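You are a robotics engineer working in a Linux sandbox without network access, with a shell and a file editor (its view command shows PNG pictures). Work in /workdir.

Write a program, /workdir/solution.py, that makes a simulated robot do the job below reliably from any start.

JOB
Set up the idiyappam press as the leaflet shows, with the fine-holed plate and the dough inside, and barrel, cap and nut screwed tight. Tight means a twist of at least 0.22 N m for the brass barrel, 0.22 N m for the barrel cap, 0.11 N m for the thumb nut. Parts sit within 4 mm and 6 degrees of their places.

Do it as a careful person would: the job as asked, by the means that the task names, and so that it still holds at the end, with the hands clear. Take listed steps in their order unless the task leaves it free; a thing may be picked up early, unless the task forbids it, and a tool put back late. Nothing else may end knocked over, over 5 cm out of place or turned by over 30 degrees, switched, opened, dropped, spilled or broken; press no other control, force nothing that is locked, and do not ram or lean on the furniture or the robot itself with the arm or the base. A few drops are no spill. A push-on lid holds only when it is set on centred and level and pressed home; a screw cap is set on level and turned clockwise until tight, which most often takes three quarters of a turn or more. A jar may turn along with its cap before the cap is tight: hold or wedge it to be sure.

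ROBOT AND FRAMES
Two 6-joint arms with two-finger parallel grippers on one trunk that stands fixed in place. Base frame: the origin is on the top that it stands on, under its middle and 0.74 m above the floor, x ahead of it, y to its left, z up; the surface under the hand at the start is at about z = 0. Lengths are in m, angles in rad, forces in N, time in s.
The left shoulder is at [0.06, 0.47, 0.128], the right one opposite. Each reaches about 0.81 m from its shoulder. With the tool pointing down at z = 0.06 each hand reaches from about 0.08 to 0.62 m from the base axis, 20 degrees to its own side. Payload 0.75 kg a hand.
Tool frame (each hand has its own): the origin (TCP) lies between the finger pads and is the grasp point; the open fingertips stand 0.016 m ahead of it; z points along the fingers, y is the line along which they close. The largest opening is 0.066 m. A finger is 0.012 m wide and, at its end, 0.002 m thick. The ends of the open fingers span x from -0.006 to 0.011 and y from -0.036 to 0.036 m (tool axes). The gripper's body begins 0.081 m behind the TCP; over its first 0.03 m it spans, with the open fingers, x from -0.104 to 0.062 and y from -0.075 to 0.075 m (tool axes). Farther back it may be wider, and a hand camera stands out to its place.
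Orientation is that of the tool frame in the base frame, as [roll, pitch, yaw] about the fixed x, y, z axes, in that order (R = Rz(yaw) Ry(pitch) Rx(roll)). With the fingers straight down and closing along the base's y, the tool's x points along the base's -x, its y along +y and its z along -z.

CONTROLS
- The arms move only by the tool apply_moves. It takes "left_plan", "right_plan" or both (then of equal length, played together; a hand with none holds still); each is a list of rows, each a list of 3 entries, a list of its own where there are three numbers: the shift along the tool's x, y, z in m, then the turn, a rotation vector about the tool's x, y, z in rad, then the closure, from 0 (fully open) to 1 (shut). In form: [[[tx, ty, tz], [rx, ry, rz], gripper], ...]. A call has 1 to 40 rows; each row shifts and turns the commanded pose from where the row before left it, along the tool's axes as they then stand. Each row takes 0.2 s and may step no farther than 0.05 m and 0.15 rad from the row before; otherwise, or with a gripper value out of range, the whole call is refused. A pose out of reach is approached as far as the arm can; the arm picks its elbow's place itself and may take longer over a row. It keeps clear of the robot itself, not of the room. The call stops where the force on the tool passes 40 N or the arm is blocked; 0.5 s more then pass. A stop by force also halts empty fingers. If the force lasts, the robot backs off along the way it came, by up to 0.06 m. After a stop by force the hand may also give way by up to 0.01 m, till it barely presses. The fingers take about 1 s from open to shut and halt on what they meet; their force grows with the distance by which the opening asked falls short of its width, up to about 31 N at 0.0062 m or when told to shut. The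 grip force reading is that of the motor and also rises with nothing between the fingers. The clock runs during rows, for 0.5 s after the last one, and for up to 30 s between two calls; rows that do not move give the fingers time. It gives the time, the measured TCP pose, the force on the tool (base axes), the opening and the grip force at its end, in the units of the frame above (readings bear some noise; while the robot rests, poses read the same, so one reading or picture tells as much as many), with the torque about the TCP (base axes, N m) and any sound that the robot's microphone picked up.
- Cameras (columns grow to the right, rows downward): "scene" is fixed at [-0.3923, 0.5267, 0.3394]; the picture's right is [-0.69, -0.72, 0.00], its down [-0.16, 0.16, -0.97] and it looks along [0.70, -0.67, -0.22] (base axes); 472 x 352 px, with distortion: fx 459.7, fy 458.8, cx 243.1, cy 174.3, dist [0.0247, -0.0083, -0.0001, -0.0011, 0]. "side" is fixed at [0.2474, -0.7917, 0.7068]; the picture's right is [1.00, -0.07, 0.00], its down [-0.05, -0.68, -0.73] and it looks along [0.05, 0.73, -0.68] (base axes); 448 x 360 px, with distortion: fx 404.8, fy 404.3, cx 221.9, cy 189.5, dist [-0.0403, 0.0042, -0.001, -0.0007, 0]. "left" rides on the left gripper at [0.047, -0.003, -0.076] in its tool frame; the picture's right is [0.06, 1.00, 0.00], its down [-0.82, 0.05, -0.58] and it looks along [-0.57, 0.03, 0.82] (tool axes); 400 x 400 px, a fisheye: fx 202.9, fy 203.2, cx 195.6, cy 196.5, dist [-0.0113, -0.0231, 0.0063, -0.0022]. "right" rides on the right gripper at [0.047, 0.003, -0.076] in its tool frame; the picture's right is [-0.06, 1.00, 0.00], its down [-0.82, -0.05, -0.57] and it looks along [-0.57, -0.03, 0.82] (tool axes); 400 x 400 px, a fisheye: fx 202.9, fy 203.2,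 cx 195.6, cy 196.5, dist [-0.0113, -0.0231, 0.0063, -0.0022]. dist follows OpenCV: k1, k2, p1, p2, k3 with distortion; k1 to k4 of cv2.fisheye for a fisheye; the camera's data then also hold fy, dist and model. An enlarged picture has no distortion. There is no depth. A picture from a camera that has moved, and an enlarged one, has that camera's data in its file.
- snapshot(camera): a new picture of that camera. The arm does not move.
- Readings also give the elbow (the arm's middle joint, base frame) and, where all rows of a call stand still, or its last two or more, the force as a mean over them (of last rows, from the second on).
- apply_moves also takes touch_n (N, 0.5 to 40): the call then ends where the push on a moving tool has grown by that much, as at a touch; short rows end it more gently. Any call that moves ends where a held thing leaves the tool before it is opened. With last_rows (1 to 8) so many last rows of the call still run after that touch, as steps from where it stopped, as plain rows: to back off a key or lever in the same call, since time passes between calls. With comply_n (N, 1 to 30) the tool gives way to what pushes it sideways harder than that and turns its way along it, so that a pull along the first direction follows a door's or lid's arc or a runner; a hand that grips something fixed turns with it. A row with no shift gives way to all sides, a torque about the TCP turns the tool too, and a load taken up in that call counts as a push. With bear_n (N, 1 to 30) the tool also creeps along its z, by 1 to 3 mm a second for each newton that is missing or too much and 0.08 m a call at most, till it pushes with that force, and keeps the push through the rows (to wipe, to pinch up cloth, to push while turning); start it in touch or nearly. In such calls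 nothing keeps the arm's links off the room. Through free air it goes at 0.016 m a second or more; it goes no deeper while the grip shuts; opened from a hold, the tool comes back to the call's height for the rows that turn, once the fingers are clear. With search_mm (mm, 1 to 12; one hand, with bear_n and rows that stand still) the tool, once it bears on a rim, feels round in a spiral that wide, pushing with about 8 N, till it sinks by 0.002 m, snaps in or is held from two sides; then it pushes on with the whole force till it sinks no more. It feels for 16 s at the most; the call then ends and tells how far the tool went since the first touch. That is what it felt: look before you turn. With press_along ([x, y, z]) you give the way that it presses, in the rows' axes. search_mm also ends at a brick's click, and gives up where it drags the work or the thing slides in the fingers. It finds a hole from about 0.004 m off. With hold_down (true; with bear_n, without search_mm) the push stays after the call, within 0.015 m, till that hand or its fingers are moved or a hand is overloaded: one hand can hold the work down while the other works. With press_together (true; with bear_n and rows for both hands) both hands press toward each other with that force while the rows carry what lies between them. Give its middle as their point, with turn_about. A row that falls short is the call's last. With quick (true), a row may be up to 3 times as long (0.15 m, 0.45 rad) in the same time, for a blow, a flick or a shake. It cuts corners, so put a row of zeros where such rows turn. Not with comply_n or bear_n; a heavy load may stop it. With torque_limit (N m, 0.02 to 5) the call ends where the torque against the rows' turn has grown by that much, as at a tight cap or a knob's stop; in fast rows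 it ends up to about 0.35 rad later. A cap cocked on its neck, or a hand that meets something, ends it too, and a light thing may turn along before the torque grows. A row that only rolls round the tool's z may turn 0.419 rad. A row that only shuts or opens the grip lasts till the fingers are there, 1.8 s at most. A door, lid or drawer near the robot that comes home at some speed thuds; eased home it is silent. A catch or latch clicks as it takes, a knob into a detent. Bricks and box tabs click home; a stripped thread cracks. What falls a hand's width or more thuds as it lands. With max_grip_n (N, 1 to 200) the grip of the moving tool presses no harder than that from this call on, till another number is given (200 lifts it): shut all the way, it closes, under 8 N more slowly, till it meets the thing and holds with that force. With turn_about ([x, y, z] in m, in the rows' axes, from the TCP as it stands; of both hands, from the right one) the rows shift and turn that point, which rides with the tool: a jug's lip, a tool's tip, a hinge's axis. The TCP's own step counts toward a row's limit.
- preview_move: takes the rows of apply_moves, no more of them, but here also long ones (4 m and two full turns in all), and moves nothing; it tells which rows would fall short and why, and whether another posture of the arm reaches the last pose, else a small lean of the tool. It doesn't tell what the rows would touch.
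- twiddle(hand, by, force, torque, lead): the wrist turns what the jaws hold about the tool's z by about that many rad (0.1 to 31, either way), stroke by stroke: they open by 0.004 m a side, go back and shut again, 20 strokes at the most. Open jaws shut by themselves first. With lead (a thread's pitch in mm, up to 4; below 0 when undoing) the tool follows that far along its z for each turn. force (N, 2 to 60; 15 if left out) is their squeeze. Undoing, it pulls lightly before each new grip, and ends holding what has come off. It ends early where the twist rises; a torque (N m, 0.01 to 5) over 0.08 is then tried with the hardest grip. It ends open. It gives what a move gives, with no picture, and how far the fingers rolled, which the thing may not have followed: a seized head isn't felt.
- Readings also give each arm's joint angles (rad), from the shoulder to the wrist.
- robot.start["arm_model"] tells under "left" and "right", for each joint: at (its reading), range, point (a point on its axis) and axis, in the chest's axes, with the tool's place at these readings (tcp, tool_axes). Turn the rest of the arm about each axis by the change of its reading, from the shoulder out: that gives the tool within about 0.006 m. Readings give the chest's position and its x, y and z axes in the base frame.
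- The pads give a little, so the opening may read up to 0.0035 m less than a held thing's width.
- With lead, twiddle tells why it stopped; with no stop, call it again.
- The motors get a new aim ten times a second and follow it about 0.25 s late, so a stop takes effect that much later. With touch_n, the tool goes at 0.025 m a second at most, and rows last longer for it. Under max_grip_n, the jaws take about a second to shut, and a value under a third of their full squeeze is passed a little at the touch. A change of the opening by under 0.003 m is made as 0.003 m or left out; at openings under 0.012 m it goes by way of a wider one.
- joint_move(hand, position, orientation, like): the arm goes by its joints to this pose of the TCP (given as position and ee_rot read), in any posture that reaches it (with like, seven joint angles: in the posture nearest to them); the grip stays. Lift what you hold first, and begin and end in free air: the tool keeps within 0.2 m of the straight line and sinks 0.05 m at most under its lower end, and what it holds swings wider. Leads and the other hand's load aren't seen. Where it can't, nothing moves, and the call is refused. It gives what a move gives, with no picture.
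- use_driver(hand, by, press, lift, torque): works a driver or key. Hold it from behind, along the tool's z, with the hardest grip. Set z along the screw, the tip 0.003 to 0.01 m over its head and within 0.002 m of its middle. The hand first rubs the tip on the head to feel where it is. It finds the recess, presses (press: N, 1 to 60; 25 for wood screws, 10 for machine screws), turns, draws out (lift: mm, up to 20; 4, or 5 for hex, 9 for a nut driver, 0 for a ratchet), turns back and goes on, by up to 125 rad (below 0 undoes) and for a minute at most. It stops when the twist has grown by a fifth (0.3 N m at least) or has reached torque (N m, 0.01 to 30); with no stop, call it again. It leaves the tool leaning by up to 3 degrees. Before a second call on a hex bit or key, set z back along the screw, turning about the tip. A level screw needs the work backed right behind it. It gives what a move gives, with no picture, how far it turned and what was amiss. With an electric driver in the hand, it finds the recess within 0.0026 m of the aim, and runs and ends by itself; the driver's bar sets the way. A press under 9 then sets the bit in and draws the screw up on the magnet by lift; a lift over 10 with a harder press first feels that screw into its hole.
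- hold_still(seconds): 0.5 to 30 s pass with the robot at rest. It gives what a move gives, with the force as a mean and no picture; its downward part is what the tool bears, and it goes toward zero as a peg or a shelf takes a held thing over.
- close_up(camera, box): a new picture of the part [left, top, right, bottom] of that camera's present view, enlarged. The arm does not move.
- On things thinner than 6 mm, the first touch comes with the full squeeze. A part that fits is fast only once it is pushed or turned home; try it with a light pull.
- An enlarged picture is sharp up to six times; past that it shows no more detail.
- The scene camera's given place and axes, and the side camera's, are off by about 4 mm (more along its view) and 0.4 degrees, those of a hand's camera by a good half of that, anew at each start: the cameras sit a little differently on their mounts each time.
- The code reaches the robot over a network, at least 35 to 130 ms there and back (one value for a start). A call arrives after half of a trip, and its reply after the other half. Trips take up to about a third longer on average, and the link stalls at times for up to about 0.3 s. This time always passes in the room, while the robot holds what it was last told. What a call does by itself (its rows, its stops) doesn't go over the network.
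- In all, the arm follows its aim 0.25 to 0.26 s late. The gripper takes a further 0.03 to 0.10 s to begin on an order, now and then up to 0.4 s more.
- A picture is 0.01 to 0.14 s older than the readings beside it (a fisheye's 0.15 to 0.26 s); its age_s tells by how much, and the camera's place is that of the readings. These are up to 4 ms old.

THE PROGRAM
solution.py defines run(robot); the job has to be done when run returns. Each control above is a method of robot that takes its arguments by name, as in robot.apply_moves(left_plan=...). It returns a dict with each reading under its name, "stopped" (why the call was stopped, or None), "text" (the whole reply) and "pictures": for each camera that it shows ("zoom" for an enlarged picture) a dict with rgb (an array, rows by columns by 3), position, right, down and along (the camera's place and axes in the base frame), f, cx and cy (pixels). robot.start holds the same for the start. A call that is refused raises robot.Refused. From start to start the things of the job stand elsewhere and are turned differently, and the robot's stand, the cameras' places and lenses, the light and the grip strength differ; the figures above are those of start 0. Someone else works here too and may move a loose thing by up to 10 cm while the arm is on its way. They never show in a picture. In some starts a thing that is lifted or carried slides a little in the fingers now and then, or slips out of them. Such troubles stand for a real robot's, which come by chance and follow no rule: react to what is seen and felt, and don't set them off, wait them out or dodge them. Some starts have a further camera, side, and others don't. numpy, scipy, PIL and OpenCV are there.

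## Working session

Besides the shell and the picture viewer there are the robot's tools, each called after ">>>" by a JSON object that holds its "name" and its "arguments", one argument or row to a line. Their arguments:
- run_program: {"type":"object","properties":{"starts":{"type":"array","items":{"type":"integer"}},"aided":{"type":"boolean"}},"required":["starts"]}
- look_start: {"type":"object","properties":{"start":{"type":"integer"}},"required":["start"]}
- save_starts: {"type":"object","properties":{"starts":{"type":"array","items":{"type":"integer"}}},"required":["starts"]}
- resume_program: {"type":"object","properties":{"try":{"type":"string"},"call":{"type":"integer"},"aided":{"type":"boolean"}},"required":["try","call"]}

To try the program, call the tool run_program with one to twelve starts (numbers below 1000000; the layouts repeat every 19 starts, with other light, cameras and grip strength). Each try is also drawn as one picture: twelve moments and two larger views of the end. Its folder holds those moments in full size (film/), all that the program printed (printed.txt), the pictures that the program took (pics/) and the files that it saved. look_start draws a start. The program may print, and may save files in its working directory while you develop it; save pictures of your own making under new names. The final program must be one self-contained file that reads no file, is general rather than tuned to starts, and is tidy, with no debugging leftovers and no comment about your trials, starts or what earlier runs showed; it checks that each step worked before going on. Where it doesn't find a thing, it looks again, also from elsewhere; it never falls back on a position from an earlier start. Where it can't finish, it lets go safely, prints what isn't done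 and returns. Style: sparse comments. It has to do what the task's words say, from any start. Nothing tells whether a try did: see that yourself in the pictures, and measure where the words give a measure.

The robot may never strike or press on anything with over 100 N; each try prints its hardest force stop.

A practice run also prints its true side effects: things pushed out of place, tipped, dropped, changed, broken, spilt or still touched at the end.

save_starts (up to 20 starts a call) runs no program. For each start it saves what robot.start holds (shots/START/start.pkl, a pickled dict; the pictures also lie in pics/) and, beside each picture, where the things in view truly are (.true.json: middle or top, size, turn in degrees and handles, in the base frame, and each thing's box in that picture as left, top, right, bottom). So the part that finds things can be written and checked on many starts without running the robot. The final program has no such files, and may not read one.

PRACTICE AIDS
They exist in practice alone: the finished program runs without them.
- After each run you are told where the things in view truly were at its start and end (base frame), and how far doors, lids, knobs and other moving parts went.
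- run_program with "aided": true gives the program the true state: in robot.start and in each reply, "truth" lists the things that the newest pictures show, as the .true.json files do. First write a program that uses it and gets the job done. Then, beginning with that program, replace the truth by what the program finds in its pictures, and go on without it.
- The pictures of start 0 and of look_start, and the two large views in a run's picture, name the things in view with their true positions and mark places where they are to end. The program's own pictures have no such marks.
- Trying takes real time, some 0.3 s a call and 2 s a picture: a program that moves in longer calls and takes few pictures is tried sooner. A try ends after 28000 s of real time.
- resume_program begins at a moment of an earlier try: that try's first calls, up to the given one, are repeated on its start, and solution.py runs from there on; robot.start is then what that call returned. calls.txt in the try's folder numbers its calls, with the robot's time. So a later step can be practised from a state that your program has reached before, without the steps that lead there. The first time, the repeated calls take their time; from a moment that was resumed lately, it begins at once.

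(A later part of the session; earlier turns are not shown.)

>>> {"name": "run_program", "arguments": {
  "starts": [200,201,202,203,204,205,206,207,208,209,210,211]
}}

```text
start 200: the program ran to its end; ended at 1157 s after 737 calls; force stops 0; side effects: none; picture: runs/085_start200/film.png
truly, at the start (base frame, m): press stand middle [0.229, -0.105, 0.036], turned -178.0 degrees; fine-holed plate middle [0.279, 0.178, 0.026], turned -90.0 degrees; dough roll middle [0.059, 0.225, 0.027], turned -61.0 degrees; brass plunger middle [0.035, -0.298, 0.053], turned 178.0 degrees; cross handle middle [0.217, -0.359, 0.008], turned -175.0 degrees; brass barrel middle [0.11, 0.077, 0.029], turned -167.0 degrees; barrel cap middle [0.074, -0.127, 0.012], turned 30.0 degrees; thumb nut middle [0.262, -0.271, 0.01], turned 148.0 degrees; steel canister middle [0.54, 0.52, 0.068], turned -76.0 degrees; star plate middle [0.279, 0.258, 0.026], turned -90.0 degrees; plate rest middle [0.279, 0.178, 0.011], turned -90.0 degrees
truly, at the end (base frame, m): press stand middle [0.229, -0.105, 0.036], turned -178.0 degrees; fine-holed plate middle [0.229, -0.105, 0.072], turned -45.0 degrees; dough roll middle [0.229, -0.105, 0.098], turned 25.0 degrees; brass plunger middle [0.228, -0.105, 0.173], turned -180.0 degrees; cross handle middle [0.228, -0.105, 0.207], turned 2.0 degrees; brass barrel middle [0.229, -0.105, 0.1], turned -125.0 degrees; barrel cap middle [0.229, -0.105, 0.14], turned -135.0 degrees; thumb nut middle [0.228, -0.105, 0.224], turned 110.0 degrees; steel canister middle [0.54, 0.52, 0.068], turned -76.0 degrees; star plate middle [0.279, 0.258, 0.026], turned -90.0 degrees; plate rest middle [0.279, 0.178, 0.011], turned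 -90.0 degrees; steel saucer middle [0.059, 0.225, 0.006], turned -61.0 degrees
Trouble: the handle is not where it was.
The press is set up.

start 201: the program ran to its end; ended at 1072 s after 709 calls; force stops 0; side effects: none; picture: runs/085_start201/film.png
truly, at the start (base frame, m): press stand middle [0.199, 0.04, 0.036], turned -77.0 degrees; fine-holed plate middle [0.354, 0.24, 0.026], turned -94.0 degrees; dough roll middle [0.159, 0.341, 0.027], turned -84.0 degrees; brass plunger middle [0.143, -0.321, 0.053], turned -7.0 degrees; cross handle middle [0.334, -0.183, 0.008], turned -3.0 degrees; brass barrel middle [0.229, 0.203, 0.029], turned 162.0 degrees; barrel cap middle [0.153, -0.124, 0.012], turned 37.0 degrees; thumb nut middle [0.23, -0.13, 0.01], turned -14.0 degrees; slotted plate middle [0.348, 0.161, 0.026], turned -64.0 degrees; plate rest middle [0.354, 0.24, 0.011], turned -94.0 degrees; star plate middle [0.359, 0.32, 0.026], turned -94.0 degrees; leaflet middle [0.524, 0.072, 0.133], turned -84.0 degrees; steel saucer middle [0.159, 0.341, 0.006], turned -84.0 degrees
truly, at the end (base frame, m): press stand middle [0.2, 0.04, 0.036], turned -77.0 degrees; fine-holed plate middle [0.199, 0.04, 0.072], turned -45.0 degrees; dough roll middle [0.201, 0.041, 0.098], turned 4.0 degrees; brass plunger middle [0.199, 0.041, 0.173], turned 104.0 degrees; cross handle middle [0.199, 0.041, 0.207], turned -77.0 degrees; brass barrel middle [0.2, 0.04, 0.1], turned -129.0 degrees; barrel cap middle [0.2, 0.04, 0.14], turned 110.0 degrees; thumb nut middle [0.199, 0.041, 0.224], turned 114.0 degrees; star plate middle [0.359, 0.32, 0.026], turned -94.0 degrees; steel saucer middle [0.159, 0.341, 0.006], turned -84.0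 degrees; plate rest middle [0.354, 0.24, 0.011], turned -94.0 degrees; steel canister middle [0.59, 0.62, 0.068], turned -76.0 degrees; slotted plate middle [0.348, 0.161, 0.026], turned -64.0 degrees
The press is set up.

start 202: the program ran to its end; ended at 1017 s after 667 calls; force stops 0; side effects: none; picture: runs/085_start202/film.png
truly, at the start (base frame, m): press stand middle [0.258, -0.102, 0.036], turned 91.0 degrees; fine-holed plate middle [0.327, 0.137, 0.026], turned -86.0 degrees; dough roll middle [0.081, 0.272, 0.027], turned -108.0 degrees; brass plunger middle [0.191, -0.254, 0.053], turned -81.0 degrees; cross handle middle [0.331, -0.227, 0.008], turned 175.0 degrees; brass barrel middle [0.181, 0.082, 0.029], turned 9.0 degrees; barrel cap middle [0.36, -0.338, 0.012], turned 41.0 degrees; thumb nut middle [0.098, -0.281, 0.01], turned -91.0 degrees; steel canister middle [0.59, 0.52, 0.068], turned -76.0 degrees; star plate middle [0.321, 0.217, 0.026], turned -86.0 degrees; leaflet middle [0.534, -0.151, 0.133], turned -87.0 degrees; plate rest middle [0.327, 0.137, 0.011], turned -86.0 degrees; steel saucer middle [0.081, 0.272, 0.006], turned -108.0 degrees
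truly, at the end (base frame, m): press stand middle [0.258, -0.102, 0.036], turned 91.0 degrees; fine-holed plate middle [0.258, -0.102, 0.072], turned -44.0 degrees; dough roll middle [0.257, -0.102, 0.098], turned -9.0 degrees; brass plunger middle [0.259, -0.102, 0.173], turned -90.0 degrees; cross handle middle [0.259, -0.102, 0.207], turned -90.0 degrees; brass barrel middle [0.258, -0.102, 0.1], turned -105.0 degrees; barrel cap middle [0.258, -0.102, 0.14], turned 131.0 degrees; thumb nut middle [0.259, -0.102, 0.224], turned 43.0 degrees; steel canister middle [0.59, 0.52, 0.068], turned -76.0 degrees; star plate middle [0.321, 0.217, 0.026], turned -86.0 degrees; steel saucer middle [0.081, 0.272, 0.006], turned -108.0 degrees; plate rest middle [0.327, 0.137, 0.011], turned -86.0 degrees; leaflet middle [0.534, -0.151, 0.133], turned -87.0 degrees
The press is set up.

start 203: the program ran to its end; ended at 1011 s after 699 calls; force stops 0; side effects: none; picture: runs/085_start203/film.png
truly, at the start (base frame, m): press stand middle [0.258, -0.046, 0.036], turned -74.0 degrees; fine-holed plate middle [0.429, 0.246, 0.026], turned -101.0 degrees; dough roll middle [0.242, 0.265, 0.027], turned -88.0 degrees; brass plunger middle [0.264, -0.483, 0.053], turned -143.0 degrees; cross handle middle [0.251, -0.258, 0.008], turned 27.0 degrees; brass barrel middle [0.317, 0.143, 0.029], turned 3.0 degrees; barrel cap middle [0.439, -0.116, 0.012], turned 104.0 degrees; thumb nut middle [0.321, -0.351, 0.01], turned 44.0 degrees; slotted plate middle [0.413, 0.167, 0.026], turned -71.0 degrees; plate rest middle [0.429, 0.246, 0.011], turned -101.0 degrees; steel saucer middle [0.242, 0.265, 0.006], turned -88.0 degrees; star plate middle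 [0.445, 0.324, 0.026], turned -101.0 degrees; leaflet middle [0.648, -0.165, 0.133], turned -91.0 degrees
truly, at the end (base frame, m): press stand middle [0.258, -0.046, 0.036], turned -74.0 degrees; fine-holed plate middle [0.258, -0.046, 0.072], turned -45.0 degrees; dough roll middle [0.259, -0.045, 0.098], turned 116.0 degrees; brass plunger middle [0.258, -0.046, 0.173], turned 15.0 degrees; cross handle middle [0.258, -0.047, 0.207], turned -74.0 degrees; brass barrel middle [0.258, -0.046, 0.1], turned -120.0 degrees; barrel cap middle [0.258, -0.046, 0.14], turned -136.0 degrees; thumb nut middle [0.258, -0.046, 0.224], turned -15.0 degrees; star plate middle [0.445, 0.324, 0.026], turned -101.0 degrees; steel saucer middle [0.242, 0.265, 0.006], turned -88.0 degrees; plate rest middle [0.429, 0.246, 0.011], turned -101.0 degrees; slotted plate middle [0.413, 0.167, 0.026], turned -71.0 degrees; steel canister middle [0.69, 0.52, 0.068], turned -76.0 degrees
The press is set up.

start 204: the program ran to its end; ended at 1282 s after 803 calls; force stops 0; side effects: none; picture: runs/085_start204/film.png
truly, at the start (base frame, m): press stand middle [0.287, 0.013, 0.036], turned 94.0 degrees; fine-holed plate middle [0.464, 0.237, 0.026], turned -83.0 degrees; dough roll middle [0.272, 0.248, 0.027], turned -72.0 degrees; brass plunger middle [0.439, -0.252, 0.053], turned 102.0 degrees; cross handle middle [0.434, -0.355, 0.008], turned -155.0 degrees; brass barrel middle [0.405, 0.472, 0.029], turned 75.0 degrees; barrel cap middle [0.279, -0.21, 0.012], turned -177.0 degrees; thumb nut middle [0.251, -0.389, 0.01], turned -164.0 degrees; slotted plate middle [0.473, 0.157, 0.026], turned -53.0 degrees; steel saucer middle [0.272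, 0.248, 0.006], turned -72.0 degrees; plate rest middle [0.464, 0.237, 0.011], turned -83.0 degrees; star plate middle [0.454, 0.316, 0.026], turned -83.0 degrees; leaflet middle [0.657, -0.039, 0.133], turned -91.0 degrees
truly, at the end (base frame, m): press stand middle [0.277, 0.044, 0.036], turned 88.0 degrees; fine-holed plate middle [0.278, 0.043, 0.072], turned -166.0 degrees; dough roll middle [0.277, 0.042, 0.098], turned 0.0 degrees; brass plunger middle [0.277, 0.043, 0.173], turned 57.0 degrees; cross handle middle [0.277, 0.043, 0.207], turned 147.0 degrees; brass barrel middle [0.277, 0.044, 0.1], turned -130.0 degrees; barrel cap middle [0.277, 0.044, 0.14], turned 33.0 degrees; thumb nut middle [0.277, 0.043, 0.224], turned 0.0 degrees; star plate middle [0.454, 0.316, 0.026], turned -83.0 degrees; steel saucer middle [0.272, 0.248, 0.006], turned -72.0 degrees; plate rest middle [0.464, 0.237, 0.011], turned -83.0 degrees; steel canister middle [0.69, 0.62, 0.068], turned -76.0 degrees; slotted plate middle [0.473, 0.157, 0.026], turned -53.0 degrees
Trouble: the right hand cannot bring the plunger over the press.
Trouble: the right arm fell short (stopped in row 5 (right hand): the held thing left the tool; the commanded pose is now the measured one).
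The press is set up.

start 205: the program ran to its end; ended at 1000 s after 597 calls; force stops 0; side effects: none; picture: runs/085_start205/film.png
truly, at the start (base frame, m): press stand middle [0.186, -0.031, 0.036], turned 105.0 degrees; fine-holed plate middle [0.292, 0.232, 0.026], turned -105.0 degrees; dough roll middle [0.102, 0.309, 0.027], turned -110.0 degrees; brass plunger middle [0.185, -0.215, 0.053], turned 26.0 degrees; cross handle middle [0.258, -0.302, 0.008], turned 99.0 degrees; brass barrel middle [0.125, 0.122, 0.029], turned -6.0 degrees; barrel cap middle [0.08, -0.259, 0.012], turned -73.0 degrees; thumb nut middle [-0.006, -0.356, 0.01], turned 56.0 degrees; steel canister middle [0.54, 0.57, 0.068], turned -76.0 degrees; star plate middle [0.313, 0.309, 0.026], turned -105.0 degrees; plate rest middle [0.292, 0.232, 0.011], turned -105.0 degrees; slotted plate middle [0.272, 0.154, 0.026], turned -75.0 degrees; steel saucer middle [0.102, 0.309, 0.006], turned -110.0 degrees; leaflet middle [0.494, -0.085, 0.133], turned -92.0 degrees
truly, at the end (base frame, m): press stand middle [0.176, -0.022, 0.036], turned 104.0 degrees; fine-holed plate middle [0.177, -0.023, 0.072], turned -61.0 degrees; dough roll middle [0.176, -0.021, 0.099], turned -25.0 degrees; brass plunger middle [0.177, -0.022, 0.173], turned -28.0 degrees; cross handle middle [0.279, -0.012, 0.012], turned 105.0 degrees; brass barrel middle [0.176, -0.022, 0.1], turned -136.0 degrees; barrel cap middle [0.176, -0.022, 0.14], turned -44.0 degrees; thumb nut middle [-0.006, -0.356, 0.01], turned 56.0 degrees; star plate middle [0.313, 0.309, 0.026], turned -105.0 degrees; steel canister middle [0.54, 0.57, 0.068], turned -76.0 degrees; plate rest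 middle [0.292, 0.232, 0.011], turned -105.0 degrees; steel saucer middle [0.102, 0.309, 0.006], turned -110.0 degrees; slotted plate middle [0.272, 0.154, 0.026], turned -75.0 degrees
Trouble: the right arm fell short (stopped in row 4 (right hand): the held thing left the tool; the commanded pose is now the measured one).
Trouble: the handle is not where it was.
Trouble: the handle is not where it was.
Trouble: the handle is not where it was.
Trouble: the handle is not where it was.
Not done: handle, nut.

start 206: the program ran to its end; ended at 1109 s after 497 calls; force stops 0; side effects: none; picture: runs/085_start206/film.png
truly, at the start (base frame, m): press stand middle [0.326, -0.054, 0.036], turned 3.0 degrees; fine-holed plate middle [0.446, 0.208, 0.026], turned -81.0 degrees; dough roll middle [0.246, 0.287, 0.027], turned -100.0 degrees; brass plunger middle [0.393, -0.31, 0.053], turned 36.0 degrees; cross handle middle [0.118, -0.108, 0.008], turned -78.0 degrees; brass barrel middle [0.25, 0.134, 0.029], turned 35.0 degrees; barrel cap middle [0.253, -0.395, 0.012], turned 25.0 degrees; thumb nut middle [0.403, -0.181, 0.01], turned -147.0 degrees; slotted plate middle [0.459, 0.129, 0.026], turned -51.0 degrees; plate rest middle [0.446, 0.208, 0.011], turned -81.0 degrees; leaflet middle [0.612, -0.13, 0.133], turned -90.0 degrees; star plate middle [0.433, 0.287, 0.026], turned -81.0 degrees; steel saucer middle [0.246, 0.287, 0.006], turned -100.0 degrees
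truly, at the end (base frame, m): press stand middle [0.318, -0.068, 0.036], turned 3.0 degrees; fine-holed plate middle [0.417, 0.113, 0.023], turned -60.0 degrees; dough roll middle [0.318, -0.069, 0.087], turned -27.0 degrees; brass plunger middle [0.393, -0.31, 0.053], turned 36.0 degrees; cross handle middle [0.118, -0.108, 0.008], turned -78.0 degrees; brass barrel middle [0.318, -0.068, 0.1], turned -105.0 degrees; barrel cap middle [0.253, -0.395, 0.012], turned 25.0 degrees; thumb nut middle [0.403, -0.181, 0.01], turned -147.0 degrees; steel saucer middle [0.246, 0.287, 0.006], turned -100.0 degrees; star plate middle [0.433, 0.286, 0.026], turned -81.0 degrees; plate rest middle [0.446, 0.208, 0.011], turned -81.0 degrees
Trouble: the left arm fell short (stopped in row 8 (left hand): the held thing left the tool; the commanded pose is now the measured one).
Trouble: the dough does not sit at its place.
Trouble: the dough is not where it was.
Trouble: the dough is not where it was.
Trouble: the dough is not where it was.
Trouble: the dough is not where it was.
Not done: dough, plunger, cap, handle, nut.

start 207: the program ran to its end; ended at 1494 s after 930 calls; force stops 0; side effects: none; picture: runs/085_start207/film.png
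truly, at the start (base frame, m): press stand middle [0.332, 0.069, 0.036], turned -104.0 degrees; fine-holed plate middle [0.428, 0.302, 0.026], turned -103.0 degrees; dough roll middle [0.215, 0.354, 0.027], turned -69.0 degrees; brass plunger middle [0.372, -0.292, 0.053], turned 175.0 degrees; cross handle middle [0.411, -0.172, 0.008], turned 52.0 degrees; brass barrel middle [0.166, 0.192, 0.029], turned -47.0 degrees; barrel cap middle [0.362, -0.386, 0.012], turned -137.0 degrees; thumb nut middle [0.184, -0.182, 0.01], turned 48.0 degrees; slotted plate middle [0.41, 0.224, 0.026], turned -73.0 degrees; plate rest middle [0.428, 0.302, 0.011], turned -103.0 degrees; steel saucer middle [0.215, 0.354, 0.006], turned -69.0 degrees; star plate middle [0.446, 0.38, 0.026], turned -103.0 degrees; leaflet middle [0.647, -0.049, 0.133], turned -88.0 degrees
truly, at the end (base frame, m): press stand middle [0.332, 0.069, 0.036], turned -104.0 degrees; dough roll middle [0.332, 0.068, 0.098], turned -164.0 degrees; brass plunger middle [0.332, 0.069, 0.173], turned -14.0 degrees; cross handle middle [0.331, 0.069, 0.207], turned 76.0 degrees; brass barrel middle [0.332, 0.069, 0.1], turned -135.0 degrees; barrel cap middle [0.332, 0.069, 0.14], turned 119.0 degrees; thumb nut middle [0.332, 0.069, 0.224], turned 12.0 degrees; star plate middle [0.446, 0.38, 0.026], turned -103.0 degrees; steel saucer middle [0.215, 0.354, 0.006], turned -69.0 degrees; plate rest middle [0.428, 0.302, 0.011], turned -103.0 degrees; slotted plate middle [0.41, 0.224, 0.026], turned -73.0 degrees; steel canister middle [0.69, 0.62, 0.068], turned -76.0 degrees
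Trouble: the left arm fell short (stopped in row 5 (left hand): the held thing left the tool; the commanded pose is now the measured one).
Trouble: the plunger has slipped out of the fingers.
Trouble: the handle is not seen on the press.
The press is set up.

start 208: the program ran to its end; ended at 1193 s after 766 calls; force stops 0; side effects: none; picture: runs/085_start208/film.png
truly, at the start (base frame, m): press stand middle [0.39, -0.024, 0.036], turned -55.0 degrees; fine-holed plate middle [0.434, 0.298, 0.026], turned -89.0 degrees; dough roll middle [0.276, 0.32, 0.027], turned -111.0 degrees; brass plunger middle [0.158, -0.037, 0.053], turned 67.0 degrees; cross handle middle [0.395, -0.316, 0.008], turned 89.0 degrees; brass barrel middle [0.261, 0.197, 0.029], turned -164.0 degrees; barrel cap middle [0.192, -0.242, 0.012], turned 115.0 degrees; thumb nut middle [0.467, -0.172, 0.01], turned -89.0 degrees; slotted plate middle [0.435, 0.218, 0.026], turned -59.0 degrees; plate rest middle [0.434, 0.298, 0.011], turned -89.0 degrees; steel saucer middle [0.276, 0.32, 0.006], turned -111.0 degrees; star plate middle [0.432, 0.378, 0.026], turned -89.0 degrees; leaflet middle [0.641, -0.019, 0.133], turned -86.0 degrees
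truly, at the end (base frame, m): press stand middle [0.357, -0.093, 0.036], turned -49.0 degrees; fine-holed plate middle [0.358, -0.093, 0.072], turned -105.0 degrees; dough roll middle [0.359, -0.093, 0.098], turned 155.0 degrees; brass plunger middle [0.358, -0.094, 0.173], turned -54.0 degrees; cross handle middle [0.358, -0.094, 0.207], turned -51.0 degrees; brass barrel middle [0.357, -0.093, 0.1], turned 110.0 degrees; barrel cap middle [0.357, -0.093, 0.14], turned -140.0 degrees; thumb nut middle [0.358, -0.094, 0.224], turned -53.0 degrees; star plate middle [0.432, 0.378, 0.026], turned -89.0 degrees; steel saucer middle [0.276, 0.32, 0.006], turned -111.0 degrees; plate rest middle [0.434, 0.298, 0.011], turned -89.0 degrees; slotted plate middle [0.435, 0.218, 0.026], turned -59.0 degrees; steel canister middle [0.69, 0.62, 0.068], turned -76.0 degrees
The press is set up.

start 209: the program ran to its end; ended at 956 s after 636 calls; force stops 0; side effects: none; picture: runs/085_start209/film.png
truly, at the start (base frame, m): press stand middle [0.288, -0.08, 0.036], turned -119.0 degrees; fine-holed plate middle [0.416, 0.177, 0.026], turned -92.0 degrees; dough roll middle [0.211, 0.283, 0.027], turned -58.0 degrees; brass plunger middle [0.253, -0.29, 0.053], turned 158.0 degrees; cross handle middle [0.437, -0.178, 0.008], turned -89.0 degrees; brass barrel middle [0.24, 0.124, 0.029], turned 37.0 degrees; barrel cap middle [0.287, -0.397, 0.012], turned 59.0 degrees; thumb nut middle [0.536, -0.312, 0.01], turned -102.0 degrees; slotted plate middle [0.413, 0.097, 0.026], turned -62.0 degrees; plate rest middle [0.416, 0.177, 0.011], turned -92.0 degrees; star plate middle [0.418, 0.257, 0.026], turned -92.0 degrees; steel saucer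 middle [0.211, 0.283, 0.006], turned -58.0 degrees; leaflet middle [0.645, -0.022, 0.133], turned -84.0 degrees
truly, at the end (base frame, m): press stand middle [0.288, -0.08, 0.036], turned -119.0 degrees; fine-holed plate middle [0.287, -0.08, 0.072], turned 164.0 degrees; dough roll middle [0.288, -0.079, 0.098], turned -6.0 degrees; brass plunger middle [0.288, -0.081, 0.173], turned 2.0 degrees; cross handle middle [0.288, -0.081, 0.207], turned -179.0 degrees; brass barrel middle [0.288, -0.08, 0.1], turned -102.0 degrees; barrel cap middle [0.288, -0.08, 0.14], turned -34.0 degrees; thumb nut middle [0.288, -0.081, 0.224], turned -2.0 degrees; steel saucer middle [0.211, 0.283, 0.006], turned -58.0 degrees; star plate middle [0.418, 0.257, 0.026], turned -92.0 degrees; plate rest middle [0.416, 0.177, 0.011], turned -92.0 degrees; steel canister middle [0.69, 0.52, 0.068], turned -76.0 degrees
The press is set up.

start 210: the program ran to its end; ended at 1131 s after 777 calls; force stops 0; side effects: none; picture: runs/085_start210/film.png
truly, at the start (base frame, m): press stand middle [0.233, 0.105, 0.036], turned -73.0 degrees; fine-holed plate middle [0.404, 0.346, 0.026], turned -96.0 degrees; dough roll middle [0.285, 0.378, 0.027], turned -96.0 degrees; brass plunger middle [0.461, 0.099, 0.053], turned -152.0 degrees; cross handle middle [0.54, -0.328, 0.008], turned 70.0 degrees; brass barrel middle [0.515, 0.313, 0.029], turned 51.0 degrees; barrel cap middle [0.238, -0.411, 0.012], turned -152.0 degrees; thumb nut middle [0.289, -0.076, 0.01], turned 165.0 degrees; slotted plate middle [0.397, 0.266, 0.026], turned -66.0 degrees; leaflet middle [0.625, -0.017, 0.133], turned -95.0 degrees; plate rest middle [0.404, 0.346, 0.011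], turned -96.0 degrees; steel saucer middle [0.285, 0.378, 0.006], turned -96.0 degrees; star plate middle [0.412, 0.425, 0.026], turned -96.0 degrees
truly, at the end (base frame, m): press stand middle [0.233, 0.105, 0.036], turned -73.0 degrees; fine-holed plate middle [0.234, 0.105, 0.072], turned -149.0 degrees; dough roll middle [0.234, 0.107, 0.098], turned -132.0 degrees; brass plunger middle [0.233, 0.106, 0.173], turned 47.0 degrees; cross handle middle [0.233, 0.106, 0.207], turned -134.0 degrees; brass barrel middle [0.233, 0.105, 0.1], turned -133.0 degrees; barrel cap middle [0.233, 0.105, 0.14], turned 47.0 degrees; thumb nut middle [0.233, 0.106, 0.224], turned 46.0 degrees; star plate middle [0.412, 0.425, 0.026], turned -96.0 degrees; steel saucer middle [0.285, 0.378, 0.006], turned -96.0 degrees; plate rest middle [0.405, 0.346, 0.011], turned -96.0 degrees; slotted plate middle [0.397, 0.266, 0.026], turned -66.0 degrees
Trouble: the left arm fell short (stopped in row 5 (left hand): the held thing left the tool; the commanded pose is now the measured one).
The press is set up.

start 211: the program ran to its end; ended at 984 s after 639 calls; force stops 0; side effects: none; picture: runs/085_start211/film.png
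truly, at the start (base frame, m): press stand middle [0.267, -0.09, 0.036], turned -107.0 degrees; fine-holed plate middle [0.407, 0.162, 0.026], turned -88.0 degrees; dough roll middle [0.197, 0.242, 0.027], turned -80.0 degrees; brass plunger middle [0.287, -0.439, 0.053], turned -50.0 degrees; cross handle middle [0.397, -0.256, 0.008], turned 31.0 degrees; brass barrel middle [0.212, 0.076, 0.029], turned -26.0 degrees; barrel cap middle [0.275, -0.251, 0.012], turned 115.0 degrees; thumb nut middle [0.464, -0.418, 0.01], turned 174.0 degrees; slotted plate middle [0.41, 0.082, 0.026], turned -58.0 degrees; plate rest middle [0.407, 0.162, 0.011], turned -88.0 degrees; star plate middle [0.405, 0.242, 0.026], turned -88.0 degrees; steel saucer middle [0.197, 0.242, 0.006], turned -80.0 degrees; leaflet middle [0.607, -0.139, 0.133], turned -91.0 degrees
truly, at the end (base frame, m): press stand middle [0.267, -0.09, 0.036], turned -107.0 degrees; fine-holed plate middle [0.267, -0.09, 0.072], turned -106.0 degrees; dough roll middle [0.267, -0.09, 0.098], turned 38.0 degrees; brass plunger middle [0.267, -0.091, 0.173], turned -137.0 degrees; cross handle middle [0.267, -0.09, 0.207], turned -47.0 degrees; brass barrel middle [0.267, -0.09, 0.1], turned 135.0 degrees; barrel cap middle [0.267, -0.09, 0.14], turned 48.0 degrees; thumb nut middle [0.267, -0.091, 0.224], turned -18.0 degrees; star plate middle [0.405, 0.242, 0.026], turned -88.0 degrees; steel saucer middle [0.197, 0.242, 0.006], turned -80.0 degrees; steel canister middle [0.64, 0.47, 0.068], turned -76.0 degrees; plate rest middle [0.407, 0.162, 0.011], turned -88.0 degrees
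The press is set up.
```

```bash
cd /workdir; ls runs | tail -15; cat runs/085_start205/printed.txt; echo ------; cat runs/085_start206/printed.txt; wc -l src/*.py
```

```text
084_start144
084_start147
084_start151
085_start200
085_start201
085_start202
085_start203
085_start204
085_start205
085_start206
085_start207
085_start208
085_start209
085_start210
085_start211
Trouble: the right arm fell short (stopped in row 4 (right hand): the held thing left the tool; the commanded pose is now the measured one).
Trouble: the handle is not where it was.
Trouble: the handle is not where it was.
Trouble: the handle is not where it was.
Trouble: the handle is not where it was.
Not done: handle, nut.
------
Trouble: the left arm fell short (stopped in row 8 (left hand): the held thing left the tool; the commanded pose is now the measured one).
Trouble: the dough does not sit at its place.
Trouble: the dough is not where it was.
Trouble: the dough is not where it was.
Trouble: the dough is not where it was.
Trouble: the dough is not where it was.
Not done: dough, plunger, cap, handle, nut.
   123 src/a_math.py
   148 src/b_shapes.py
   123 src/c_things.py
   176 src/d_view.py
   214 src/e_arm.py
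   124 src/f_room.py
   248 src/g_find.py
   227 src/h_cell.py
   134 src/i_plan.py
   589 src/j_job.py
  2106 total
```

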